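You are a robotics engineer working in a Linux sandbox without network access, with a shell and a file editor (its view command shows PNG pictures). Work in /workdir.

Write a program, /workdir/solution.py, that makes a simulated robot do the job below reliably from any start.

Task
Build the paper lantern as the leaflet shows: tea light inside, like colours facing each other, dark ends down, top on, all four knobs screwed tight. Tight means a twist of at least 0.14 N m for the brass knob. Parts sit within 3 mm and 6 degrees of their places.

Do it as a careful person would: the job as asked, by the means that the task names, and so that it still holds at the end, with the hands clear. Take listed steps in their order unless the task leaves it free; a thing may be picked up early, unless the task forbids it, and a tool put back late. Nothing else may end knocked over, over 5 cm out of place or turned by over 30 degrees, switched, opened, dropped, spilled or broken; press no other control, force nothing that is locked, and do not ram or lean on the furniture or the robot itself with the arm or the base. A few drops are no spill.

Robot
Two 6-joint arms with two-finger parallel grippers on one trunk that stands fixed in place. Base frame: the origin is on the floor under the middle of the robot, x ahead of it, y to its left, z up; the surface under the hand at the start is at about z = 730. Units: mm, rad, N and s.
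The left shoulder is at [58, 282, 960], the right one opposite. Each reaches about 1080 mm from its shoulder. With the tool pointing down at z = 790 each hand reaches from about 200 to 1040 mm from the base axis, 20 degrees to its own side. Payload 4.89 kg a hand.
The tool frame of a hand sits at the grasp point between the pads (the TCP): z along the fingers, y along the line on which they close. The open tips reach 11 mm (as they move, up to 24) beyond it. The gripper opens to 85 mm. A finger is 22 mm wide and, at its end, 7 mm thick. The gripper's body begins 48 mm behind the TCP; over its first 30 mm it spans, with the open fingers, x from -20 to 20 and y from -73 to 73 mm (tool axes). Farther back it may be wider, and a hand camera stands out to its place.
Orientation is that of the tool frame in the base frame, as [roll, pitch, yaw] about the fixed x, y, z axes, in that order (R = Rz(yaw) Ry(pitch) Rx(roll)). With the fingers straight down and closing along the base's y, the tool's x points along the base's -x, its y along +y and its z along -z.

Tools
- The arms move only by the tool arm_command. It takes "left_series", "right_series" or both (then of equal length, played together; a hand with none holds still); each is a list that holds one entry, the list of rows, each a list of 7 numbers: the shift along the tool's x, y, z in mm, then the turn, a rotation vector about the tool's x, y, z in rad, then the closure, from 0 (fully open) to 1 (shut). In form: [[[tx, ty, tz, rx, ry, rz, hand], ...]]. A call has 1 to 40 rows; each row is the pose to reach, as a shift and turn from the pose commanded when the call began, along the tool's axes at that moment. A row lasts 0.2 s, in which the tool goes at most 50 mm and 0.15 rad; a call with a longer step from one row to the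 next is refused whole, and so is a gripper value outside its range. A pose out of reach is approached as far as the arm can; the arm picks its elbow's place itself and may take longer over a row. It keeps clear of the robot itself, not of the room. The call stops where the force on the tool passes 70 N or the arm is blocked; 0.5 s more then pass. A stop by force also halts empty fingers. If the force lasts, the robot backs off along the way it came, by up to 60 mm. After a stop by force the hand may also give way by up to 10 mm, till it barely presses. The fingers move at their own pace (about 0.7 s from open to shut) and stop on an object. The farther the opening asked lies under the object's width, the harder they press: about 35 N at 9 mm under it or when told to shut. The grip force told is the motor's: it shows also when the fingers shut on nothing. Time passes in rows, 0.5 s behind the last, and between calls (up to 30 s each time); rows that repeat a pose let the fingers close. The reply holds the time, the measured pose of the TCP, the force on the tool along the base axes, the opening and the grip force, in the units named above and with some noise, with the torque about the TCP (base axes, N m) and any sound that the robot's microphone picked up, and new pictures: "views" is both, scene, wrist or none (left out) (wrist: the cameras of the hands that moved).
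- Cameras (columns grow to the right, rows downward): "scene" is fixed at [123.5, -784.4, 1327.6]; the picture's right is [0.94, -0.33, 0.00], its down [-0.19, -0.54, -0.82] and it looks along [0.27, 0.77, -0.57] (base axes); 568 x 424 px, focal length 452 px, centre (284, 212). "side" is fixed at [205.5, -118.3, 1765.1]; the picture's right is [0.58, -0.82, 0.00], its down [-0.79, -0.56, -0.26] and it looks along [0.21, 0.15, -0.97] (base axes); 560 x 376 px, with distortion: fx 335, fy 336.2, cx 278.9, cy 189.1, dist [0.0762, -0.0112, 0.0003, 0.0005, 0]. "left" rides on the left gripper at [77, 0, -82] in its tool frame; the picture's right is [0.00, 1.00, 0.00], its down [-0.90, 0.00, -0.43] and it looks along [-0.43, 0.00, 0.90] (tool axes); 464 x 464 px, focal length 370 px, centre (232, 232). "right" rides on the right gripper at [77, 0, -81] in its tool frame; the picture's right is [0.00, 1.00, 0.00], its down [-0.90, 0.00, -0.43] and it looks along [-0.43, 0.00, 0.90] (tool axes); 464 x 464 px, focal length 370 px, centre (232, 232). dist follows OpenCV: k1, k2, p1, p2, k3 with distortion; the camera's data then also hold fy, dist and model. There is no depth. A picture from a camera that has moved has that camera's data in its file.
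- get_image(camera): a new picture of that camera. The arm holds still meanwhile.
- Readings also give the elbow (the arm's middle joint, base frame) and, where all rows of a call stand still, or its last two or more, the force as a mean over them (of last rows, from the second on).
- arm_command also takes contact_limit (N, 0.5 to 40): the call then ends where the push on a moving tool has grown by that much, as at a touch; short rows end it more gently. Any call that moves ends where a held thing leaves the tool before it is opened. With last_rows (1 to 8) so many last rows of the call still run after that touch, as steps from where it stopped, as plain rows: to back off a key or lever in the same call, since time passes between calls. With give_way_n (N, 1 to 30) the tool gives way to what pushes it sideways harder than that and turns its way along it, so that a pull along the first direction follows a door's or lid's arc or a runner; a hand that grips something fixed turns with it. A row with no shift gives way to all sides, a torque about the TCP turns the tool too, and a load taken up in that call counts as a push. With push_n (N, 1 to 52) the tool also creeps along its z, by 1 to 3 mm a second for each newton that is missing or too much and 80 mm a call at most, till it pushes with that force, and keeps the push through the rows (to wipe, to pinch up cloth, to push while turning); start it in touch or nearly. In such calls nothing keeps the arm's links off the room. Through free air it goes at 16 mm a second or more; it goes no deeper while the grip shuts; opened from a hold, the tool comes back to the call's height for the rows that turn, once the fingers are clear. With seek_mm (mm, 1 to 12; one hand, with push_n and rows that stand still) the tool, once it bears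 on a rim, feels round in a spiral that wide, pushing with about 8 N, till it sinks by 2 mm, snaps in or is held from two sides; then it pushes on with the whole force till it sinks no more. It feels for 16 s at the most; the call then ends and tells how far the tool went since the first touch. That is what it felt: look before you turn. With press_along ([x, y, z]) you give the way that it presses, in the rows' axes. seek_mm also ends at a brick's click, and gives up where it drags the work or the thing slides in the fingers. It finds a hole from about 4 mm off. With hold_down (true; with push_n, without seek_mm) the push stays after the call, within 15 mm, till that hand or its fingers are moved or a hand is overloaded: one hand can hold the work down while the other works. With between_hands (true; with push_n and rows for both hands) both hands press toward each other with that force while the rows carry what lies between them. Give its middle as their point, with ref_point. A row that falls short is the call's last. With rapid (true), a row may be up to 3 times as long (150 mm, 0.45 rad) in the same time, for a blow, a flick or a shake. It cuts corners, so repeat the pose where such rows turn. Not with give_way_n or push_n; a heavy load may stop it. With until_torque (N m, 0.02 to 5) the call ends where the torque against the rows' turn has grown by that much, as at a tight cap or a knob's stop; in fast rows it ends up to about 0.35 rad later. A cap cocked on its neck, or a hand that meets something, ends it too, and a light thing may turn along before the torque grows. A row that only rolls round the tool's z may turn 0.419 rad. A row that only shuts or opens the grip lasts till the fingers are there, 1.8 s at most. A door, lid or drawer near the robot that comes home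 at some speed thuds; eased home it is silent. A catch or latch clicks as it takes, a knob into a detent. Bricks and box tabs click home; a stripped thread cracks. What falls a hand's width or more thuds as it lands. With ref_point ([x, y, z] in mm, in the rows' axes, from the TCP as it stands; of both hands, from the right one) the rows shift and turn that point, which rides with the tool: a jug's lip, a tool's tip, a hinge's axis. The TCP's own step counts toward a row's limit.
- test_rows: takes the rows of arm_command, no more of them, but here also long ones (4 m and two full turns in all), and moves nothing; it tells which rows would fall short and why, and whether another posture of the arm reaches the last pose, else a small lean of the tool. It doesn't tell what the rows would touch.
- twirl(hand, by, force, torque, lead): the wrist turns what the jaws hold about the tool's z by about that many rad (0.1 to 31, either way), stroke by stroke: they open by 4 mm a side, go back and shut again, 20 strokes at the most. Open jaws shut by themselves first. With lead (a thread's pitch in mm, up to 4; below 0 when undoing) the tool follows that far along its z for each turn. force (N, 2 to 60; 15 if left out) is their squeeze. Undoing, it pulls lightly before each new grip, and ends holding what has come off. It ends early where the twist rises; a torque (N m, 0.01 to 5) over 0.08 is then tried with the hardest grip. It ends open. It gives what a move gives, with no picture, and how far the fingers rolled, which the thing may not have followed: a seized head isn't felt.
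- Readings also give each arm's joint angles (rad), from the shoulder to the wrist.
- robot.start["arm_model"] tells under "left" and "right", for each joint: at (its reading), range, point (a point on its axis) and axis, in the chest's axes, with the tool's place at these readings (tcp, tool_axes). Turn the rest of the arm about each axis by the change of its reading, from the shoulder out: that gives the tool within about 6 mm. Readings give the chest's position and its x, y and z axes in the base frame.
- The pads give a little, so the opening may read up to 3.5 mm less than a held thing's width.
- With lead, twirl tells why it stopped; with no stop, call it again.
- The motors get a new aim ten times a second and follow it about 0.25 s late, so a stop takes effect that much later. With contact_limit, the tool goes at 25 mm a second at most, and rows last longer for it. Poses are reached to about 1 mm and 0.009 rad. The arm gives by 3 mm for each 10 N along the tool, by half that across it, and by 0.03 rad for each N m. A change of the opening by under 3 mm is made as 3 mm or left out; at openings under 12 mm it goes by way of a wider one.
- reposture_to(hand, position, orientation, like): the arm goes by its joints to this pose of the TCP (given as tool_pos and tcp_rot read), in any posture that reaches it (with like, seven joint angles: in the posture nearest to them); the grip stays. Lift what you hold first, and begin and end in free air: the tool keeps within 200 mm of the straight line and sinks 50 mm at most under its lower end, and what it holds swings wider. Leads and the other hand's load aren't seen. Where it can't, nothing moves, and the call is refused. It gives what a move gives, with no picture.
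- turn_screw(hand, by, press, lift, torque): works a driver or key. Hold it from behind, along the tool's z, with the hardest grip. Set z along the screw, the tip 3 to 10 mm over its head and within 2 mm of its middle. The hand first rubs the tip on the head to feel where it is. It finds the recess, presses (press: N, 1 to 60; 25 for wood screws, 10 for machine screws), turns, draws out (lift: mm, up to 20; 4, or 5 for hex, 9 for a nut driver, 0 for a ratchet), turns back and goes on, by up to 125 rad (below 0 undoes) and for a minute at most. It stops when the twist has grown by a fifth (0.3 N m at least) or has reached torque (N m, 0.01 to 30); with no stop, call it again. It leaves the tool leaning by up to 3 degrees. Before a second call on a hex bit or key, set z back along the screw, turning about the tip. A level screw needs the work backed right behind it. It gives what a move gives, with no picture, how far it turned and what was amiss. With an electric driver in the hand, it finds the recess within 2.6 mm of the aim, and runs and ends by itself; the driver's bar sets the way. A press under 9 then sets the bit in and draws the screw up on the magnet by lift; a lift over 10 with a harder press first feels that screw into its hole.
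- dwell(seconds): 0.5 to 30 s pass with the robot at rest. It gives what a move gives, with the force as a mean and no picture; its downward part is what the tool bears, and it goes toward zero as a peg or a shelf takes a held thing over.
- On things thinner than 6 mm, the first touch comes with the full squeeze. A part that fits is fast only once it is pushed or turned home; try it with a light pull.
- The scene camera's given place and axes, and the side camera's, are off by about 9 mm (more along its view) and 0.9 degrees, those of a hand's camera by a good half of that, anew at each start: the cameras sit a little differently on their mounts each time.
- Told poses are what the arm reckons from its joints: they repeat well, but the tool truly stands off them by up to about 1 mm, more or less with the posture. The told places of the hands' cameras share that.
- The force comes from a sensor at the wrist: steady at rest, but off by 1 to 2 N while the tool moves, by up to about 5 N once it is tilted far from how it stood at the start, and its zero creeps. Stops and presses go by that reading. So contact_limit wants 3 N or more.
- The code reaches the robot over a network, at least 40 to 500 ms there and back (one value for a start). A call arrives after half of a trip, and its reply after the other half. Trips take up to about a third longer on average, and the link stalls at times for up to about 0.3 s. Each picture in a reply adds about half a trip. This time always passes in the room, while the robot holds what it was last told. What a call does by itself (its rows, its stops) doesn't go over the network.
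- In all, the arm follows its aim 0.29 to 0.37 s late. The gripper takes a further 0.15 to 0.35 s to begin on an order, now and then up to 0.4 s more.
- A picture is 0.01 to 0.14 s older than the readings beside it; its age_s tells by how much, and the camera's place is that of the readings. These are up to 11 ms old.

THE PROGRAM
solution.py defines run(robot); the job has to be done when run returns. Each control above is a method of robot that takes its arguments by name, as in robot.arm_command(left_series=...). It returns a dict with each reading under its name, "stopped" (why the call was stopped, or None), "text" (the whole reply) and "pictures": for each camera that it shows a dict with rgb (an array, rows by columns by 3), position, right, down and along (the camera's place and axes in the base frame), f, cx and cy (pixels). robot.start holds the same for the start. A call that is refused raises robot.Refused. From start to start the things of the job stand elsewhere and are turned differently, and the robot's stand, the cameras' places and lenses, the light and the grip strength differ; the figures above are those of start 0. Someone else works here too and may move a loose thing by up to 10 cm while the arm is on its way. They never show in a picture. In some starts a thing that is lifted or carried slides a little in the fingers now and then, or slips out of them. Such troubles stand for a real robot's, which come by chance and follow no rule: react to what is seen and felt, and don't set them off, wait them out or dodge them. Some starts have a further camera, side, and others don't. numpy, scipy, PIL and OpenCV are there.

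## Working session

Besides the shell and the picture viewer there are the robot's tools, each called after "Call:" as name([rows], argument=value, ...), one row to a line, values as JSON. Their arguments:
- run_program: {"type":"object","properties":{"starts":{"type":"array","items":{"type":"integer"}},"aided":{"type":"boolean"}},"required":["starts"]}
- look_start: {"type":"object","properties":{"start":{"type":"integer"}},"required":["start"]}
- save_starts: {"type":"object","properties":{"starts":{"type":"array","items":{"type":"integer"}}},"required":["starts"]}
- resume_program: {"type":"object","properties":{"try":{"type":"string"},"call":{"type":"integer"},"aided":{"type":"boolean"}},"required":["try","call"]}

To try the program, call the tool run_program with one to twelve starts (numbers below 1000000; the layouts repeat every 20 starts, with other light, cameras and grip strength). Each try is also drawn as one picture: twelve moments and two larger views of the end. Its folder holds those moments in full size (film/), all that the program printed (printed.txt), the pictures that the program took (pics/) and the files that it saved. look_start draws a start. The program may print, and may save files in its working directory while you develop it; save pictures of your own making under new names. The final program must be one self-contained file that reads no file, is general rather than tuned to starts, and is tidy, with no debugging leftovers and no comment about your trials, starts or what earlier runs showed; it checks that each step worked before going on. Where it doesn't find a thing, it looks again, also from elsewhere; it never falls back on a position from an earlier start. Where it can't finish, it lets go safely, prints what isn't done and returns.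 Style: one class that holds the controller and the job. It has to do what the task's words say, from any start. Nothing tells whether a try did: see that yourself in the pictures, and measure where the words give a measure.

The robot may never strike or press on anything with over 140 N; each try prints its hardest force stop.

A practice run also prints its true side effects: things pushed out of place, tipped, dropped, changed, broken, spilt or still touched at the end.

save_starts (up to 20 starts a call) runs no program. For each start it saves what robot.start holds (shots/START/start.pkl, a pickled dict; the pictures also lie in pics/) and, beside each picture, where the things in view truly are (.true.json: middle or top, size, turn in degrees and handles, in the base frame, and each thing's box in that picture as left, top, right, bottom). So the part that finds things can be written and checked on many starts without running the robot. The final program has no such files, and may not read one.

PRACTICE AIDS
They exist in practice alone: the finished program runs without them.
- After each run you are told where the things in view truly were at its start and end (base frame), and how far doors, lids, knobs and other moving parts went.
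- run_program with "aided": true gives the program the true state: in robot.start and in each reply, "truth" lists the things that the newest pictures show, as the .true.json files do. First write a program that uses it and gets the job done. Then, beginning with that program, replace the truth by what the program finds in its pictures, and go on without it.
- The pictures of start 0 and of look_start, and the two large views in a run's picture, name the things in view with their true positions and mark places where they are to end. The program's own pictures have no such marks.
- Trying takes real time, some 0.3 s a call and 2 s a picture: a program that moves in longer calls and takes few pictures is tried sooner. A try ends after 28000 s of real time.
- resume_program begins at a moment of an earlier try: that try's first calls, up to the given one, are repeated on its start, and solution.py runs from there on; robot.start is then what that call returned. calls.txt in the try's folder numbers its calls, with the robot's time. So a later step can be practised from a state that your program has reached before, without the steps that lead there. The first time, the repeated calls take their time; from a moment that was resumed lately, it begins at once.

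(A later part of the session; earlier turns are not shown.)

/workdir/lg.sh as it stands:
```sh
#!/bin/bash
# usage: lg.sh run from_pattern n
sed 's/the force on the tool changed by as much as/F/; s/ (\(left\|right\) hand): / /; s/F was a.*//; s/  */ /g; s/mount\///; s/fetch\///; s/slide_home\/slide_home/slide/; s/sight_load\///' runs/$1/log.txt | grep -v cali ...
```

```bash
cd /workdir && for s in 21 22 23 25 27 28; do echo $s; grep "load " runs/016_start$s/log.txt | sed 's/.*sup/sup/; s/  */ /g' | uniq | head -15 | awk '{printf "%s | ", $0} END{print ""}' | sed 's/TRUE//g; s/tilt/t/g'; done
```

```text
21
sup 0.97  light [-0.3 0.16 -0.3 ] t 0 | sup 0.87  post [-0.67 0.49 -0.43] t 0 | sup 0.91  post [ 0. 0.32 -0.82] t 1 | sup 0.89  post [-0.54 -0.21 -0.16] t 0 | sup 0.88  post [-0.34 0.07 -0.18] t 0 | sup 0.33  panel [-0.25 -1.11 -0.58] t 0 | sup 0.85  panel [-0.46 0.08 0.32] t 0 | sup 0.68  panel [0.53 0.07 0.22] t 0 | sup 0.79  panel [-1.05 -0.33 0.13] t 0 | sup 0.83  n top [ 0.62 -0.04 -0.49] t 0 | sup 0.69  knob [-0.49 -1.31 0.01] t 1 | sup 0.65  knob [ 0.06 0.05 -1.22] t 1 | sup 0.67  knob [-0.47 -0.29 -0.23] t 0 | sup 0.72  knob [ 0.15 0.56 -0.57] t 0 | 
22
sup 0.57  light [-0.08 -1.1 -0.47] t 0 | sup 0.91  post [ 1.2 -0.06 -1.3 ] t 0 | sup 0.90  post [-0.16 0.52 -0.82] t 0 | sup 0.79  post [ 1.61 -0.13 -2.67] t 0 | sup 0.83  post [ 0.09 0.51 -2.95] t 0 | sup 0.81  panel [-1.81 0.09 -0.4 ] t 0 | sup 0.60  panel [-0.79 0.45 -0.78] t 0 | sup 0.79  panel [-1.15 -0.13 -0.36] t 0 | 
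23
sup 0.90  light [ 0.7 -0.14 -0.95] t 0 | sup 0.94  post [ 0.83 -0.71 0.04] t 0 | sup 0.95  post [ 1.05 -0.4 -0.44] t 0 | sup 0.96  post [-0.55 -0.24 0.25] t 0 | sup 0.92  post [ 0.2 -0.09 0.48] t 0 | sup 0.62  panel [-0.08 0.27 -9.19] t 0 | sup 0.58  panel [ 1.76 0.42 -7.88] t 3 | sup 0.55  panel [ 1.51 0.51 -7.9 ] t 4 | sup 0.57  panel [ 1.84 0.07 -7.91] t 4 | sup 0.58  panel [ 0.82 0.88 -7.1 ] t 3 | sup 0.55  panel [ 1.36 0.37 -7.39] t 3 | sup 0.56  panel [ 0.76 0.35 -6.6 ] t 4 | sup 0.60  panel [ 0.08 0.43 -6.39] t 3 | sup 0.57  panel [ 1.02 0.37 -7.3 ] t 4 | sup 0.58  panel [ 0.86 0.64 -6.8 ] t 3 | 
25
sup 0.94  light [ 0.1 -0.36 -1.7 ] t 0 | sup 0.95  post [ 0.32 -0.12 -2.16] t 0 | sup 0.93  post [ 0.64 -0.6 -0.41] t 0 | sup 0.92  post [0.84 0.61 0.98] t 0 | sup 0.88  post [ 0.38 -0.37 -0.9 ] t 0 | sup 0.86  panel [-0.51 -0.32 -0.17] t 0 | sup 0.85  panel [-0.82 0.8 -2.51] t 0 | sup 0.43  panel [-0.39 -0.37 -0.1 ] t 0 | sup 0.81  panel [-0.72 -0.53 -0.39] t 0 | sup 0.86  n top [ 0.07 0.36 -0.56] t 0 | sup 0.77  knob [ 0.03 0.48 -0.63] t 0 | sup 0.76  knob [ 0.83 -0.56 -0.51] t 0 | sup 0.71  knob [ 1.41 0.04 -0.78] t 1 | sup 0.73  knob [ 0.59 -0.01 -0.16] t 0 | sup 0.70  knob [ 0.63 -0.35 -0.28] t 0 | 
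27
sup 0.25  light [-0.29 0.6 -6.74] t 0 | sup 0.27  light [-0.79 0.6 -6.78] t 0 | sup 0.23  light [-1.19 0.2 -7.14] t 0 | sup 0.23  light [-1.41 0.02 -6.83] t 0 | sup 0.35  light [-0.96 -0.17 -6.6 ] t 0 | sup 0.40  light [-0.77 0.67 -6.82] t 0 | 
28
sup 0.95  light [-0.43 -0.26 -0.69] t 0 | sup 0.83  post [ 0.31 -0.49 -5.09] t 0 | sup 0.84  post [-0.82 0.14 -0.84] t 0 | sup 0.98  post [-0.88 0.62 -0.8 ] t 0 | sup 0.95  post [-0.63 0.18 -0.65] t 0 | sup 0.91  post [-0.86 0.13 -0.11] t 0 | sup 0.88  post [-0.59 0.19 -0.91] t 0 | sup 0.89  post [-0.67 0.41 0.24] t 1 | 
```

```bash
cd /workdir && ./lg.sh 016_start25 "STEP knob" 100 | grep -v "lantern\|load\|line_up" | cut -c1-140 | head -64; grep -h "screwed\|seated" runs/016_start21/log.txt | tail -8
```

```text
STEP knob None t 475.1
 shot 58 locate/look t=478.5 [ 509.3 -204.3 947.7] 0.00 0.44
 shot 59 close_in t=482.6 [ 476.1 -204.5 808.7] 0.52 -0.01
 examine [-0.06 -0.16 0.38] axis [0. 0. 1.] sup 0.83 [1.0, 0.77]
 pick [ 475.34 -204.81 736.28] axis [0. 0. 1.] tool [ 475.34 -204.81 764.28] 0.52 -0.00
 picked w 20.8
 stop enter_rods t=498.8 [545. 22.2 895.6] goal [544.59 22.21 892.67] F [0.4, -0.5, 0.8] w 20.8 12 F was 
 screwed from 895.6 foot 136.00119754588002 0.017 t 677.6
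 shot 61 t=681.5 [543.5 22.7 937.2] 0.56 0.03
 seated [-0.02 0.92 0.55] sup 0.76 n 50
STEP knob None t 681.5
 shot 62 locate/look t=685.5 [ 710.5 -315.8 948.6] 0.00 0.44
 shot 63 close_in t=689.0 [ 677.2 -315.5 801.2] -0.00 0.00
 examine [-0.04 0.19 0.46] axis [0. 0. 1.] sup 0.82 [1.0, 0.73]
 pick [ 676.67 -315.51 728.36] axis [0. 0. 1.] tool [ 676.67 -315.51 756.36] -0.00 -0.00
 picked w 20.5
 stop enter_rods t=704.7 [584.6 -68. 900.5] goal [584.67 -67.79 892.48] F [0.5, -1.1, 0.7] w 20.1 9 
 stop enter_rods t=712.6 [584.6 -68.4 896.2] goal [584.38 -67.95 892.34] F [0.4, -1.4, -0.3] w 20.1 11 F was 
 screwed from 896.2 foot 137.61404771617708 0.0 t 890.7
 shot 66 t=894.5 [584.6 -68.9 938.4] 1.92 -0.01
 seated [ 0.34 -0.44 -0.82] sup 0.86 n 52
STEP knob None t 894.5
 shot 67 locate/look t=899.8 [ 421.9 -382.3 947.6] 0.00 0.44
 shot 68 close_in t=903.6 [ 386.1 -381.7 800.1] 0.00 0.00
 examine [-8.78 -4.99 9.21] axis [0.89 0.44 0.07] sup 0.56 [0.73, 0.47]
 shot 69 close_in t=908.8 [ 401.7 -375.6 798.2] 0.46 0.80
 examine [12.9 -5.29 -6.55] axis [-0.36 0.93 0.06] sup 0.69 [0.76, 0.71]
 shot 70 close_in t=915.8 [ 381.5 -369.2 792.6] -1.21 -0.70
 examine [-13.13 6. -1.05] axis [0.91 0.41 0.06] sup 0.53 [0.8, 0.35]
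 shot 71 close_in t=923.1 [ 403.9 -375.1 789.4] 0.42 0.90
 examine [12.79 -6.12 0.28] axis [-0.35 0.94 0.06] sup 0.65 [0.69, 0.69]
TROUBLE it isn't clear how the knob lies
STEP knob None t 931.2
 shot 72 locate/look t=934.1 [ 416.4 -372.3 948.2] 0.01 0.45
 shot 73 close_in t=938.0 [ 386.4 -382.4 801.3] -0.00 -0.00
 examine [10.62 4.31 10.63] axis [-0.93 -0.35 0.07] sup 0.59 [0.59, 0.64]
 shot 74 close_in t=942.8 [ 386.8 -381.2 800.2] 0.36 0.00
 examine [-19.88 -7.88 -1.19] axis [0.93 0.37 0.07] sup 0.71 [0.78, 0.67]
 shot 75 close_in t=947.7 [ 402. -375.8 798.5] 0.39 0.80
 examine [ 5.88 13.07 -5.5 ] axis [ 0.34 -0.94 0.07] sup 0.68 [0.78, 0.65]
 shot 76 close_in t=954.6 [ 391.7 -395.5 793.9] 1.92 -0.70
 examine [ -5.9 -13.69 0.16] axis [0.92 0.38 0.06] sup 0.55 [0.88, 0.33]
TROUBLE it isn't clear how the knob lies
STEP knob None t 962.6
 shot 77 locate/look t=967.6 [ 431.3 -378.6 948. ] -0.00 0.44
 shot 78 close_in t=971.4 [ 385.8 -382.3 800.6] 0.00 0.00
 examine [-9.04 -3.55 10.28] axis [0.94 0.33 0.07] sup 0.68 [0.63, 0.73]
 shot 79 close_in t=976.7 [ 402. -376.8 799.5] 0.34 0.80
 examine [13.24 -6.56 -7.38] axis [-0.37 0.93 0.06] sup 0.72 [0.82, 0.69]
 shot 80 close_in t=983.6 [ 380.3 -369. 792.9] -1.19 -0.70
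 examine [ 5.84 14.54 1.06] axis [-0.91 -0.41 0.07] sup 0.56 [0.79, 0.4]
 shot 81 close_in t=990.5 [ 385.7 -382.5 793.6] 0.43 -0.00
 examine [-12.89 5.28 -2.97] axis [ 0.37 -0.93 0.07] sup 0.60 [0.73, 0.51]
TROUBLE it isn't clear how the knob lies
STEP knob None t 998.4
 shot 82 locate/look t=1001.3 [ 425.7 -392.3 947.8] -0.00 0.45
 shot 83 close_in t=1005.2 [ 386.5 -382. 800.6] 0.00 0.00
 examine [-9.11 -3.87 10.01] axis [0.92 0.38 0.07] sup 0.67 [0.8, 0.67]
 shot 84 close_in t=1010.5 [ 402.2 -376. 799. ] 0.39 0.80
 examine [-0.48 -0.22 -1.32] axis [0.93 0.35 0.07] sup 0.69 [0.85, 0.6]
 pick [ 376.57 -386.26 736.59] axis [0.93 0.35 0.07] tool [ 401.79 -376.83 752.84] 0.36 0.80
 picked w 20.8
 stop set_down t=1027.8 [ 525.9 -279.3 767.2] goal [ 526.04 -279.4 759.87] F [0.3, 1.8, -0.1] w 20.8 4 
 shot 85 locate/look t=1035.8 [ 576.2 -279.1 947.9] -0.00 0.45
    screwed from 896.7 foot 137.07745848129684 0.0 t 756.3
    seated [-0.55  0.57 -0.11] sup 0.72 n 49
    screwed from 897.5 foot 137.44182150748293 0.017 t 964.5
    seated [-0.23 -0.26 -0.15] sup 0.77 n 53
    screwed from 896.5 foot 139.44978516140372 0.0 t 1169.2
    seated [-0.81  0.62 -0.85] sup 0.72 n 44
    screwed from 896.7 foot 137.45742701061044 0.0 t 1374.5
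    seated [-0.55 -0.68 -1.36] sup 0.66 n 40
```

```bash
cd /workdir && ls && wc -l src/* && cat src/a_head.py src/b_geom.py src/c_parts.py
```

```text
__pycache__
dev.py
devtail.py
ex1.py
ex10.py
ex2.py
ex3.py
ex4.py
ex5.py
ex6.py
ex6base.py
ex7.py
ex8.py
ex9.py
fix6.pkl
g1.py
g10.py
g11.py
g12.py
g13.py
g14.py
g15.py
g16.py
g2.py
g3.py
g4.py
g5.py
g6.py
g7.py
g8.py
g9.py
lg.sh
lib.py
mk.sh
mont.py
old1
old2
pics
runs
shots
solution.py
src
start0
v
   19 src/a_head.py
  132 src/b_geom.py
  148 src/c_parts.py
  263 src/d_vision.py
   86 src/e_things.py
  605 src/f_ctl.py
 1253 total
"""Builds the paper lantern: tea light, posts, panels, top and knobs, in the leaflet's order.

Units are mm, rad and N. Poses are 4x4 matrices. Parts are found by fitting their edges in the
pictures of the hand cameras, whose mounts are calibrated at the start of each run.
"""
from contextlib import suppress
from types import SimpleNamespace

import cv2
import numpy as np
from scipy import fft
from scipy.optimize import least_squares
from scipy.spatial.transform import Rotation


class Record(SimpleNamespace):
    """Named values; two records are equal only if they are the same one."""
    __eq__, __ne__, __hash__ = object.__eq__, object.__ne__, object.__hash__


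# ---------------------------------------------------------------------------------------- poses

def pose(position=(0, 0, 0), turn=(0, 0, 0)):
    """Pose from a position and a rotation vector."""
    result = np.eye(4)
    result[:3, :3] = cv2.Rodrigues(np.array(turn, float))[0]
    result[:3, 3] = position
    return result


def shift(x=0.0, y=0.0, z=0.0):
    return pose((x, y, z))


def spin(x=0.0, y=0.0, z=0.0):
    return pose(turn=(x, y, z))


def upright(x, y, z, yaw=0.0):
    return pose((x, y, z), (0, 0, yaw))


def at_height(frame, z):
    return shift(z=z - frame[2, 3]) @ frame


def inverse(frame):
    result = np.eye(4)
    result[:3, :3] = frame[:3, :3].T
    result[:3, 3] = -frame[:3, :3].T @ frame[:3, 3]
    return result


def apply(frame, points):
    return np.asarray(points, float) @ frame[:3, :3].T + frame[:3, 3]


def turn_of(frame):
    return Rotation.from_matrix(frame[:3, :3]).as_rotvec()


def yaw_of(frame):
    return np.arctan2(frame[1, 0], frame[0, 0])


def wrap(angle, period=2 * np.pi):
    return (angle + period / 2) % period - period / 2


def length(vector):
    return np.linalg.norm(vector, axis=-1)


def unit(vector):
    return vector / (length(vector)[..., None] + 1e-12)


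# --------------------------------------------------------------------------------- edge models

def path(corners, step=3.0, trim=1.0):
    """Points along a polyline, as rows of position and direction."""
    corners = np.array(corners, float)
    rows = []
    for a, b in zip(corners[:-1], corners[1:]):
        span = length(b - a)
        count = max(1, round((span - 2 * trim) / step))
        along = trim + (np.arange(count) + 0.5) * (span - 2 * trim) / count
        way = (b - a) / span
        rows.append(np.hstack([a + along[:, None] * way, np.tile(way, (count, 1))]))
    return np.vstack(rows)


def rectangle(half_x, half_y, z, at=(0, 0), **spacing):
    signs = [(1, 1), (-1, 1), (-1, -1), (1, -1), (1, 1)]
    return path([(at[0] + i * half_x, at[1] + j * half_y, z) for i, j in signs], **spacing)


def circle(radius, z, at=(0, 0), count=16):
    angle = np.arange(count) * 2 * np.pi / count
    cos, sin = np.cos(angle), np.sin(angle)
    return np.column_stack([at[0] + radius * cos, at[1] + radius * sin, z + 0 * cos, -sin, cos, 0 * cos])


def lathe(profile, at=(0, 0)):
    """Surface points of a convex turned shape, from its (radius, height) profile."""
    return np.vstack([circle(radius, z, at, 36)[:, :3] for radius, z in profile])


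def block(half_x, half_y, low, high, at=(0, 0)):
    return np.array([[at[0] - half_x, at[1] - half_y, low], [at[0] + half_x, at[1] + half_y, high]], float)


def model(edges=(), hulls=(), blocks=(), marks=None, period=np.pi / 2, **handling):
    """A shape: its sharp edges, convex pieces seen by their outline, blocks that fill it, the level
    edges by which it is searched for, and the turn after which it looks the same (0 if round)."""
    edges = np.vstack([np.zeros((0, 6)), *edges])
    return Record(edges=edges, hulls=list(hulls), solids=[(np.eye(4), np.array(blocks))], period=period,
                  marks=edges if marks is None else np.vstack(marks), **handling)


def solids_of(part, frame):
    return [(frame @ place, blocks) for place, blocks in part.solids]


def assembly(pieces, period=np.pi / 2):
    """One shape from several, each given with its pose in the whole."""
    def carried(lines, place):
        return np.hstack([apply(place, lines[:, :3]), lines[:, 3:] @ place[:3, :3].T])

    whole = model([carried(part.edges, place) for part, place in pieces],
                  [apply(place, hull) for part, place in pieces for hull in part.hulls],
                  marks=[carried(part.marks, place) for part, place in pieces], period=period)
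    whole.solids = [solid for part, place in pieces for solid in solids_of(part, place)]
    return whole


def skin(solids, step):
    """Points all over the solids, about step apart."""
    points = []
    for frame, blocks in solids:
        for low, high in blocks:
            ranges = [np.linspace(a, b, int(np.ceil((b - a) / step)) + 1) for a, b in zip(low, high)]
            grid = np.stack(np.meshgrid(*ranges), -1).reshape(-1, 3)
            points.append(apply(frame, grid[np.any((grid == low) | (grid == high), axis=1)]))
    return np.vstack(points)


def gap(frame, blocks, points):
    """The least distance from the points to the blocks."""
    local = apply(inverse(frame), points)[:, None]
    return length(np.maximum(np.maximum(blocks[:, 0] - local, local - blocks[:, 1]), 0)).min(initial=np.inf)


# --------------------------------------------------------------------------------------- parts
# A part's frame has its origin in the middle of its foot and z up. A part that is handled also has:
# width (between the fingers, along its y), grip (the TCP's height over its foot), waist (the
# height at which it is taken with a leaning hand), height, and peek (where it is held, from its
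# seat, so that the camera sees both it and the seat).

TABLE_HEIGHT = 730.0
CORNERS = [(50, 50), (50, -50), (-50, 50), (-50, -50)]
BASE_HEIGHT, SOCKET_FLOOR, ROD_HEIGHT = 22.0, 17.0, 144.5
POST_HEIGHT, PANEL_HEIGHT, PLATE_HEIGHT, HANDLE_HEIGHT = 110.0, 104.0, 8.0, 46.0
LIGHT_HEIGHT, KNOB_HEIGHT, BOARD_HEIGHT, RACK_HEIGHT = 17.0, 21.5, 8.0, 36.0
WALL_HEIGHT = SOCKET_FLOOR + POST_HEIGHT
RACK_SLOTS = [shift(0, y, BOARD_HEIGHT) for y in (-67.5, -22.5, 22.5, 67.5)]
THREAD_PITCH = 0.8


def base_model():
    face = [rectangle(68, 68, BASE_HEIGHT, trim=3), circle(20, BASE_HEIGHT, count=32),
            *(rectangle(9.8, 9.8, BASE_HEIGHT, at, step=4, trim=1.5) for at in CORNERS)]
    rod = [(2.3, BASE_HEIGHT), (2.3, ROD_HEIGHT - 15), (2.5, ROD_HEIGHT - 1.3), (1.2, ROD_HEIGHT)]
    blocks = [block(68, 68, 0, SOCKET_FLOOR), *(block(1.5, 1.5, SOCKET_FLOOR, ROD_HEIGHT - 1, at) for at in CORNERS)]
    return model(face, [lathe(rod, at) for at in CORNERS], blocks, name="base")


def light_model():
    return model([circle(19, LIGHT_HEIGHT, count=48)], blocks=[block(13, 13, 0, LIGHT_HEIGHT), block(3, 3, 0, 35)],
                 period=0, name="tea light", width=38.0, grip=30.0, waist=9.0, height=LIGHT_HEIGHT, peek=(0, 0, 170))


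def post_model():
    quarter = [(8.8, 1.75), (8.8, 8.8), (1.75, 8.8), (1.75, 4.9), (-1.75, 4.9)]
    ring = np.vstack([apply(spin(z=k * np.pi / 2), [(x, y, 0) for x, y in quarter]) for k in range(4)])
    ring = np.vstack([ring, ring[:1]])
    head = [path(ring + (0, 0, POST_HEIGHT), 1.5, 0.7), circle(3.25, POST_HEIGHT)]
    sides = [path([(x, y, 0), (x, y, POST_HEIGHT)], 6, 2) for x, y, _ in ring[:-1] if max(abs(x), abs(y)) > 8]
    blocks = [block(4.9, 4.9, 0, POST_HEIGHT),
              *(block(3.52, 3.52, 0, POST_HEIGHT, 0.1055 * np.array(at)) for at in CORNERS)]
    return model([*head, *sides, path(ring, 1.5, 0.7)], blocks=blocks, marks=head,
                 name="post", width=17.6, grip=POST_HEIGHT, waist=90.0, height=POST_HEIGHT, peek=(0, 0, 160))


def panel_model():
    head = [path([(-44, y, PANEL_HEIGHT), (44, y, PANEL_HEIGHT)], 2.5) for y in (-1.15, 1.15)]
    rest = [path([(-44, y, PANEL_HEIGHT), (-44, y, 0), (44, y, 0), (44, y, PANEL_HEIGHT)], 4) for y in (-1.15, 1.15)]
    ends = [path([(x, -1, z), (x, 1, z)], 0.3, 0.4) for x in (-44, 44) for z in (0, PANEL_HEIGHT)]
    return model([*head, *rest, *ends], blocks=[block(44, 1.15, 0, PANEL_HEIGHT)], marks=head, period=np.pi,
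                 name="panel", width=2.3, grip=PANEL_HEIGHT - 4, height=PANEL_HEIGHT, peek=(0, 25, 135))


def top_model():
    face = [rectangle(68, 68, PLATE_HEIGHT, trim=3), rectangle(36, 36, PLATE_HEIGHT, trim=3),
            *(circle(3.05, PLATE_HEIGHT, at) for at in CORNERS)]
    ring = circle(1, 0, count=24)[:, :2]
    bar = [(x, y, HANDLE_HEIGHT - 7 + z) for x in (-49, 49) for y, z in 4.6 * np.sign(ring.round(6)) + 2.4 * ring]
    blocks = [block(51, 6, HANDLE_HEIGHT - 13, HANDLE_HEIGHT - 1),
              *(block(7, 7, PLATE_HEIGHT, HANDLE_HEIGHT - 13, (x, 0)) for x in (-43, 43)),
              *(block(16, 68, 0, PLATE_HEIGHT, (x, 0)) for x in (-52, 52)),
              *(block(68, 16, 0, PLATE_HEIGHT, (0, y)) for y in (-52, 52))]
    return model(face, [np.array(bar)], blocks, [*face, rectangle(51, 7, HANDLE_HEIGHT - 4, trim=3)], np.pi,
                 name="top", width=14.0, grip=HANDLE_HEIGHT + 2, height=HANDLE_HEIGHT, peek=(30, 0, 40))


def knob_model():
    collar, body = lathe([(7, 0), (7, 3.2)]), lathe([(7.6, 3), (10.6, 6), (10.6, 15.5), (6.9, KNOB_HEIGHT)])
    return model([circle(6.8, KNOB_HEIGHT, count=20), circle(6.8, 0, count=20)], [collar, body],
                 [block(7.2, 7.2, 4, 17), block(4.8, 4.8, 0, KNOB_HEIGHT)], period=0,
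                 name="knob", width=21.0, grip=28.0, waist=11.0, height=KNOB_HEIGHT, peek=(25, 0, 44))


def holder_model():
    pegs = [block(2, 2, 0, top, (x, y)) for x in (-75, -25, 25, 75) for y, top in ((62, 38), (-65, 14))]
    return model([rectangle(99.6, 94.8, BOARD_HEIGHT, trim=3)], blocks=[block(99.6, 94.8, 0, BOARD_HEIGHT), *pegs],
                 period=np.pi, name="post holder", height=BOARD_HEIGHT)


def rack_model():
    faces = [rectangle(64.8, 95, BOARD_HEIGHT, trim=3), rectangle(55, 85, RACK_HEIGHT, trim=3)]
    return model(faces, blocks=[block(64.8, 95, 0, BOARD_HEIGHT), block(55, 85, 0, RACK_HEIGHT)],
                 period=np.pi, name="panel rack")


BASE, LIGHT, POST, PANEL, TOP = base_model(), light_model(), post_model(), panel_model(), top_model()
KNOB, HOLDER, RACK = knob_model(), holder_model(), rack_model()
FULL_RACK = assembly([(RACK, shift()), *((PANEL, slot) for slot in RACK_SLOTS)], np.pi)


def leaflet():
    """The steps in their order: which hand brings which part to which seat in the base's frame."""
    def step(hand, part, seat, colour=None):
        return Record(hand=hand, part=part, seat=seat, colour=colour)

    sides = [(-1, "orange"), (0, "pink"), (1, "orange"), (2, "pink")]
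    return [step("right", LIGHT, shift(z=SOCKET_FLOOR)),
            *(step("right", POST, shift(*at, SOCKET_FLOOR)) for at in CORNERS),
            *(step("left", PANEL, spin(z=k * np.pi / 2) @ shift(0, 50, BASE_HEIGHT), colour) for k, colour in sides),
            step("left", TOP, upright(0, 0, WALL_HEIGHT, np.pi / 2)),
            *(step("right", KNOB, shift(*at, WALL_HEIGHT + PLATE_HEIGHT)) for at in CORNERS)]


# ------------------------------------------------------------------------------------ the hand

HANDS = ("left", "right")
FULL_OPENING = 85.0
FINGER_HALF_WIDTH = 11.0
CAMERA_PLACE = np.array([77.0, 0.0, -82.0])
CAMERA_LEAN = 0.445


def hand_down(x, y, z, yaw=0.0, lean=0.0):
    """A tool pose with the fingers down. At yaw 0 the camera is on the robot's side; a positive
    lean tips the wrist away from the camera's side."""
    return upright(x, y, z, yaw) @ spin(y=np.pi + lean)


def hand_yaw(tool):
    return np.arctan2(-tool[0, 1], tool[1, 1])


def hand_lean(tool):
    return np.arctan2(tool[2, 0], -tool[2, 2])


def viewpoint(target, height, yaw=0.0, lean=CAMERA_LEAN):
    """The tool pose at the given height from which the camera has target in the middle of its picture."""
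    tool = hand_down(0, 0, height, yaw, lean)
    eye, along = apply(tool, CAMERA_PLACE), tool[:3, :3] @ (-np.sin(CAMERA_LEAN), 0, np.cos(CAMERA_LEAN))
    return shift(*(target - eye - along * (target[2] - eye[2]) / along[2])) @ tool


def tip_depth(opening):
    """How far the finger tips reach beyond the TCP."""
    return np.sqrt(57.0 ** 2 - (opening / 2 - 6.3) ** 2) - 33.0


def finger_blocks(opening):
    tip = tip_depth(opening)
    return np.array([block(half_x, half_y, low, high, (0, side * (opening / 2 + half_y - 0.5)))
                     for side in (-1, 1)
                     for half_x, half_y, low, high in ((12, 4.5, tip - 39, tip + 1), (10, 8, tip - 39, tip - 5),
                                                       (19, 16, -90, tip - 37))])


def hand_blocks(opening):
    """Fingers, body, camera with its bracket, and wrist."""
    return np.array([*finger_blocks(opening), block(20, 65, -105, -48), block(48, 40, -200, -85, (-9, 0)),
                     block(50, 15, -115, -72, (52, 0)), block(70, 70, -330, -200)])
```

```bash
cd /workdir && cat src/d_vision.py src/e_things.py
```

```text
# -------------------------------------------------------------------------------------- vision

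# Brightness and two colour differences; colour counts more, since shadows hardly change it.
OPPONENT = np.array([[0.3, 0.5, 0.2], [1.2, -1.2, 0.0], [0.45, 0.45, -0.9]], np.float32)


def make_shot(picture, tool, opening, mount_fix):
    """A hand camera's picture with its pose and the blocks of the fingers in front of it."""
    told = np.eye(4)
    axes = np.column_stack([picture["right"], picture["down"], picture["along"]])
    told[:3, :3] = Rotation.from_matrix(axes).as_matrix()
    told[:3, 3] = picture["position"]
    rgb = np.asarray(picture["rgb"], np.float32)
    return Record(rgb=rgb, image=cv2.GaussianBlur(rgb @ OPPONENT.T, (0, 0), 0.6), told=told,
                  camera=told @ mount_fix, f=picture["f"], tool=tool,
                  centre=np.array([picture["cx"], picture["cy"]]) - 0.5,
                  screens=[(tool, finger_blocks(opening))])


def project(shot, points):
    local = apply(inverse(shot.camera), points)
    return shot.centre + shot.f * local[..., :2] / np.maximum(local[..., 2:], 1.0)


def on_plane(shot, pixels, z):
    """Where the rays through these pixels meet the level plane at height z."""
    flat = (np.asarray(pixels, float) - shot.centre) / shot.f
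    rays = np.concatenate([flat, np.ones_like(flat[..., :1])], -1) @ shot.camera[:3, :3].T
    eye = shot.camera[:3, 3]
    return eye + rays * (z - eye[2]) / np.minimum(rays[..., 2:], -1e-3)


def sample(image, pixels):
    grid = np.asarray(pixels, np.float32)
    flat = grid.reshape(-1, grid.shape[-2], 2)
    values = cv2.remap(image, flat, None, cv2.INTER_LINEAR, borderMode=cv2.BORDER_REPLICATE)
    return values.reshape(grid.shape[:-1] + image.shape[2:])


def visible(shot, points, screens=(), border=4):
    """Which points lie in the picture with no block between them and the camera."""
    pixels = project(shot, points)
    size = np.array(shot.rgb.shape[1::-1])
    seen = np.all((pixels > border) & (pixels < size - 1 - border), axis=1)
    seen &= apply(inverse(shot.camera), points)[:, 2] > 20
    for frame, blocks in [*shot.screens, *screens]:
        into = inverse(frame)
        eye = apply(into, shot.camera[:3, 3])
        rays = apply(into, points) - eye
        reach = 1 - 0.3 / length(rays)
        rays[np.abs(rays) < 1e-9] = 1e-9
        a, b = (blocks[:, :1] + 0.1 - eye) / rays, (blocks[:, 1:] - 0.1 - eye) / rays
        enter, leave = np.minimum(a, b).max(2), np.maximum(a, b).min(2)
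        seen &= ~np.any((enter < leave) & (enter < reach) & (leave > 0), axis=0)
    return seen


def outline(shot, frame, hull, step=4.0):
    """Points, about step pixels apart, on the outline of a convex shape, in the shape's frame."""
    pixels = project(shot, apply(frame, hull)).astype(np.float32)
    order = cv2.convexHull(pixels, returnPoints=False).ravel()
    order = np.append(order, order[0])
    run = np.concatenate([[0], np.cumsum(length(np.diff(pixels[order], axis=0)))])
    places = np.linspace(0, run[-1], int(np.clip(run[-1] / step, 16, 120)), endpoint=False)
    side = np.clip(np.searchsorted(run, places, "right") - 1, 0, len(order) - 2)
    part = (places - run[side]) / np.maximum(run[side + 1] - run[side], 1e-6)
    a, b = hull[order[side]], hull[order[side + 1]]
    return np.hstack([a + part[:, None] * (b - a), unit(b - a)])


def edges_in_view(shot, part, frame, screens=()):
    """The part's sharp edges and the outline of its convex pieces, where nothing hides them."""
    rims = [outline(shot, frame, hull) for hull in part.hulls]
    shapes = [project(shot, apply(frame, rim[:, :3])).astype(np.float32) for rim in rims]
    for k, (rim, shape) in enumerate(zip(rims, shapes)):
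        others = shapes[:k] + shapes[k + 1:]
        rims[k] = rim[[all(cv2.pointPolygonTest(other, pixel, False) < 0 for other in others)
                       for pixel in shape.tolist()]]
    edges = np.vstack([part.edges, *rims])
    return edges[visible(shot, apply(frame, edges[:, :3]), [*solids_of(part, frame), *screens])]


def match_edges(shot, part, frame, reach, screens=()):
    """For each model edge point in view, the picture edge that lies within reach pixels of it."""
    edges = edges_in_view(shot, part, frame, screens)
    points = apply(frame, edges[:, :3])
    pixels = project(shot, points)
    along = unit(project(shot, points + 0.2 * edges[:, 3:] @ frame[:3, :3].T) - pixels)
    across = along[:, ::-1] * (1, -1)
    if not len(edges):
        return Record(points=points, pixels=pixels, across=across, weight=np.zeros(0), offset=np.zeros(0))
    steps = np.arange(-np.ceil(reach) - 1.5, np.ceil(reach) + 1.6, 0.5)
    line = pixels[:, None] + steps[None, :, None] * across[:, None]
    profile = sum(sample(shot.image, line + k * along[:, None]) for k in (-1.2, 0, 1.2)) / 3
    slope = length(profile[:, 2:] - profile[:, :-2]) / (profile[:, :, 0].mean(1, keepdims=True) + 25)
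    left, middle, right = slope[:, :-2], slope[:, 1:-1], slope[:, 2:]
    places = steps[2:-2] + 0.25 * (right - left) / np.maximum(2 * middle - left - right, 1e-6)
    strength = np.where((middle >= left) & (middle > right), middle, 0)
    best = np.argmax(np.sqrt(strength) * np.exp(-np.minimum(places / reach, 9) ** 2), axis=1)
    rows = np.arange(len(edges))
    weight = np.clip((strength[rows, best] - 0.02) / 0.04, 0, 1)
    offset = np.where(weight > 0, places[rows, best], 0)
    return Record(points=edges[:, :3], pixels=pixels + offset[:, None] * across, across=across,
                  weight=weight, offset=offset)


def misfit(shot, frame, match):
    return np.sum((project(shot, apply(frame, match.points)) - match.pixels) * match.across, axis=1)


def adjust(scene, spread, reach=6.0):
    """Fits parameters to the pictures' edges, by reweighted least squares from coarse to fine.

    scene(values) lists (shot, part, frame, screens); spread is each value's expected size.
    Gives the values, the share of the model's edges that were met, their number and the covariance.
    """
    spread = np.asarray(spread, float)
    values = np.zeros(len(spread))
    normal = np.eye(len(spread))
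    reaches = [r for r in (12.0, 8.0, 5.5, 3.5) if r <= reach * 1.1] + [2.5, 1.8, 1.5]
    for now in reaches:
        matches = [match_edges(*view[:3], now, view[3]) for view in scene(values * spread)]
        weight = np.concatenate([match.weight for match in matches])

        def errors(at):
            return np.concatenate([misfit(view[0], view[2], match)
                                   for view, match in zip(scene(at * spread), matches)])

        error = errors(values)
        slopes = np.column_stack([(errors(values + 1e-3 * way) - error) / 1e-3 for way in np.eye(len(spread))])
        step = np.zeros(len(spread))
        for width in (now, now / 2, now / 3, now / 4):
            trust = weight / (1 + ((error + slopes @ step) / width) ** 2) ** 2
            normal = slopes.T @ (slopes * trust[:, None]) + np.eye(len(spread))
            step = -np.linalg.solve(normal, slopes.T @ (trust * error) + values)
        values += step
    met = np.sum(weight * (np.abs(errors(values)) < 0.9))
    return Record(values=values * spread, support=met / max(len(weight), 1), count=met,
                  sigma=np.sqrt(np.diag(np.linalg.inv(normal))) * spread)


def fit(shots, part, frame, spread, reach=6.0, screens=(), pivot=0.0):
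    """Refines a part's pose. spread says how far it may be off along its own axes, and about them
    at the height pivot."""
    spread = np.asarray(spread, float)
    free = np.flatnonzero(spread)

    def moved(values):
        change = np.zeros(6)
        change[free] = values
        return frame @ shift(z=pivot) @ pose(change[:3], change[3:]) @ shift(z=-pivot)

    result = adjust(lambda values: [(shot, part, moved(values), screens) for shot in shots], spread[free], reach)
    result.frame = moved(result.values)
    return result


def level_grid(middle, half, cell, z):
    """Points of a square level grid, as rows (y) by columns (x) by 3."""
    steps = np.arange(-round(half / cell), round(half / cell) + 1) * cell
    x, y = np.meshgrid(middle[0] + steps, middle[1] + steps)
    return np.stack([x, y, np.full_like(x, z)], -1)


def edge_field(shot, grid):
    """Edge strength (0 to 1) and doubled direction, as complex numbers, of the picture laid on a grid."""
    pixels = project(shot, grid)
    image = cv2.GaussianBlur(sample(shot.image, pixels), (0, 0), 0.6)
    scale = 8 * (cv2.blur(image[..., 0], (7, 7)) + 25)[..., None]
    slope = cv2.Sobel(image, cv2.CV_32F, 1, 0) / scale + 1j * cv2.Sobel(image, cv2.CV_32F, 0, 1) / scale
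    field = (slope ** 2).sum(-1)
    field /= np.abs(field) + 0.035 ** 2
    field *= np.all((pixels > 2) & (pixels < np.array(shot.rgb.shape[1::-1]) - 3), axis=-1)
    return field.astype(np.complex64)


def search(shot, part, z, middle, radius, yaw=0.0, swing=np.pi, count=4):
    """The likeliest level poses of a part at height z, within radius of middle and swing of yaw."""
    size = length(part.marks[:, :2]).max()
    cell = max(length(shot.camera[:3, 3] - (*middle[:2], z + part.marks[:, 2].max())) / shot.f, size / 70, 0.5)
    heights = np.round(part.marks[:, 2] / 2) * 2
    levels = np.unique(heights)
    grid = level_grid(middle, radius + size + 3 * cell, cell, z)
    shape = (fft.next_fast_len(len(grid)),) * 2
    spectra = [fft.fft2(edge_field(shot, grid + (0, 0, level)), shape) for level in levels]
    swing = min(swing, part.period / 2)
    turns = max(1, int(np.ceil(swing * size / cell)))
    best, best_yaw = np.full(grid.shape[:2], -1.0), np.zeros(grid.shape[:2])
    for angle in yaw + (2 * np.arange(turns) + 1 - turns) * swing / turns:
        turn = spin(z=angle)
        cells = np.round(apply(turn, part.marks[:, :3])[:, :2] / cell).astype(int)
        ways = apply(turn, part.marks[:, 3:])
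        normals = -(ways[:, 0] + 1j * ways[:, 1]) ** 2
        total = 0
        for level, spectrum in zip(levels, spectra):
            on = heights == level
            stamp = np.zeros(shape, np.complex64)
            np.add.at(stamp, (cells[on, 1], cells[on, 0]), normals[on])
            total = total + spectrum * fft.fft2(stamp).conj()
        score = fft.ifft2(total).real[:len(grid), :len(grid)] / len(cells)
        best_yaw[score > best] = angle
        best = np.maximum(best, score)
    best[length(grid[..., :2] - middle[:2]) > radius] = -1
    found = []
    while len(found) < count and best.max() > 0.12:
        at = np.unravel_index(best.argmax(), best.shape)
        found.append(Record(frame=upright(*grid[at], best_yaw[at]), score=best[at]))
        best[length(grid - grid[at]) < max(3 * cell, size / 12)] = -1
    return found


def find(shot, part, z, middle, radius, yaw=0.0, swing=np.pi, screens=(), count=4):
    """Searches for a part that stands level at height z and fits it; the best candidates first."""
    fits = [fit([shot], part, hit.frame, [3, 3, 0.3, 0, 0, 0.05 * (part.period > 0)], 3.5, screens)
            for hit in search(shot, part, z, middle, radius, yaw, swing, count)]
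    return sorted(fits, key=lambda result: -result.count)


def find_base(shot, middle, radius, yaw=0.0, swing=np.pi):
    """The base as a camera that isn't calibrated yet sees it: at another height, and tilted."""
    spread = [3, 3, 6, 0.015, 0.015, 0.05]
    fits = [fit([shot], BASE, hit.frame, spread, 5.5)
            for rise in (-12, 0, 12) for hit in search(shot, BASE, TABLE_HEIGHT + rise, middle, radius, yaw, swing, 2)]
    best = max(fits, key=lambda result: result.count, default=None)
    best = best and fit([shot], BASE, best.frame, spread, 3.5)
    return best.frame if best and best.support > 0.7 and best.count > 150 else None


def recast(shot, mount_fix):
    return Record(**{**vars(shot), "camera": shot.told @ mount_fix})


def solve_mount(shots, frames):
    """The camera's true place on its mount, from the base's apparent poses in several shots.
    Gives the correction to the told camera pose, the base's pose and each shot's support."""
    relative = [inverse(shot.camera) @ frame for shot, frame in zip(shots, frames)]
    start = upright(*np.median([frame[:3, 3] for frame in frames], axis=0), yaw_of(frames[0]))

    def unpack(values):
        return pose(values[:3], values[3:6]), start @ upright(*values[6:])

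    def errors(values):
        fix, base = unpack(values)
        gaps = [inverse(base) @ shot.told @ fix @ seen for shot, seen in zip(shots, relative)]
        return np.concatenate([*(np.append(gap[:3, 3], 150 * turn_of(gap)) for gap in gaps),
                               values[:3] / 20, values[3:6] * 20])

    rough = least_squares(errors, np.zeros(10), loss="soft_l1", f_scale=0.5).x

    def scene(values):
        fix, base = unpack(rough + values)
        return [(recast(shot, fix), BASE, base, ()) for shot in shots]

    fix, base = unpack(rough + adjust(scene, [3, 3, 3, 0.01, 0.01, 0.01, 3, 3, 3, 0.01], 3.5).values)
    return fix, base, [support(recast(shot, fix), BASE, base) for shot in shots]


def support(shot, part, frame, screens=()):
    """The share of a part's edges in view that the picture shows where they should be."""
    match = match_edges(shot, part, frame, 1.5, screens)
    return np.sum(match.weight * (np.abs(match.offset) < 1.0)) / max(len(match.weight), 1)



# ------------------------------------------------------------------------- recognising the parts

def brass_spots(shot, z):
    """Where, at height z, the picture shows patches of brass with the size and shape of a knob."""
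    rgb = cv2.GaussianBlur(shot.rgb, (0, 0), 0.8)
    grey = rgb[np.ptp(rgb, axis=2) < 0.25 * rgb.max(axis=2)]
    red, green, blue = np.moveaxis(rgb / unit(np.median(grey, axis=0)), 2, 0)
    light = red + green + blue + 20
    yellow = (np.minimum(red, green) - blue) / light
    rows, columns = np.indices(light.shape)
    _, _, stats, seeds = cv2.connectedComponentsWithStats((yellow > 0.16).astype(np.uint8))
    spots = []
    for seed, area in zip(seeds[1:], stats[1:, cv2.CC_STAT_AREA]):
        size = KNOB.width * shot.f / apply(inverse(shot.camera), on_plane(shot, seed, z))[2]
        if not 0.08 < area / size ** 2 < 1.6:
            continue
        away = np.hypot(columns - seed[0], rows - seed[1]) / size
        ring = (away > 0.9) & (away < 1.3)
        metal = (yellow > np.median(yellow[ring]) / 2 + 0.1) | (light > 1.45 * np.median(light[ring]))
        metal = cv2.morphologyEx((metal & (away < 1.1)).astype(np.uint8), cv2.MORPH_CLOSE, np.ones((3, 3)))
        contours = cv2.findContours(metal, cv2.RETR_EXTERNAL, cv2.CHAIN_APPROX_SIMPLE)[0]
        if contours:
            middle, sides, _ = cv2.minAreaRect(max(contours, key=lambda c: cv2.pointPolygonTest(c, seed, True)))
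            spot = on_plane(shot, middle, z)
            if min(sides) > 0.6 * size and max(sides) < 1.6 * size and all(length(spot - s) > 8 for s in spots):
                spots.append(spot)
    return spots


def knob_rests(middle):
    """A knob with this middle standing, and lying in twelve directions."""
    turns = [spin(), *(spin(z=k * np.pi / 6) @ spin(y=1.5) for k in range(12))]
    return [shift(*middle) @ turn @ shift(z=-KNOB.waist) for turn in turns]


def stands(frame):
    return frame[2, 2] > 0.9


def colour_at(shot, points, screens=()):
    """The median colour of those of the points that are in view."""
    seen = points[visible(shot, points, screens)]
    return np.median(sample(shot.rgb, project(shot, seen)), axis=0) if len(seen) else np.full(3, np.nan)


def panel_tint(shot, frame, screens):
    """How much greener than blue a panel's face is: more for orange than for pink."""
    side = 1.3 * np.sign(apply(inverse(frame), shot.camera[:3, 3])[1])
    face = [(x, side, z) for x in range(-36, 37, 6) for z in range(50, 99, 6)]
    red, green, blue = colour_at(shot, apply(frame, face), screens)
    return (green - blue) / red


def bore_shade(shot, frame):
    """The brightness of the middle of a knob's foot over that of its rim: low where the bore is."""
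    middle, rim = (colour_at(shot, apply(frame, circle(radius, -0.3)[:, :3])).sum() for radius in (1.0, 5.0))
    return middle / rim


def along_ray(shot, part, frame, rise):
    """The pose that is higher by rise, and in which the part's head stays in its place in the picture."""
    ray = apply(frame, (0, 0, part.height)) - shot.camera[:3, 3]
    return shift(*(ray * rise / ray[2])) @ frame


def settle(shots, part, frame):
    """Fits a loose part that stands or lies about as in frame."""
    if abs(frame[2, 2]) < 0.5:
        return fit(shots, part, frame, [3, 3, 3, 0.2, 0.02, 0], 5.5, pivot=part.waist)
    if part is PANEL:
        rack = [(frame, np.array([block(55, 20, 0, RACK_HEIGHT - BOARD_HEIGHT)]))]
        return fit(shots, part, frame, [2, 2, 0.1, 0.02, 0, 0.03], 5.5, rack, part.height)
    return fit(shots, part, frame, [3, 3, 1, 0, 0, 0.05 * (part.period > 0)], 8)


def examine(shots, part, frame):
    """A loose part's pose from several pictures, given how it looked in the first one."""
    rises = (0,) if part is PANEL else (0, BOARD_HEIGHT, -BOARD_HEIGHT)
    fits = [settle(shots, part, along_ray(shots[0], part, frame, rise)) for rise in rises]
    best = max(fits, key=lambda result: result.support + 0.1 * (result is fits[0]))
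    if part is KNOB:
        rests = knob_rests(apply(best.frame, (0, 0, KNOB.waist)))
        best = max((settle(shots, part, rest) for rest in rests), key=lambda result: result.support)
    return best
```

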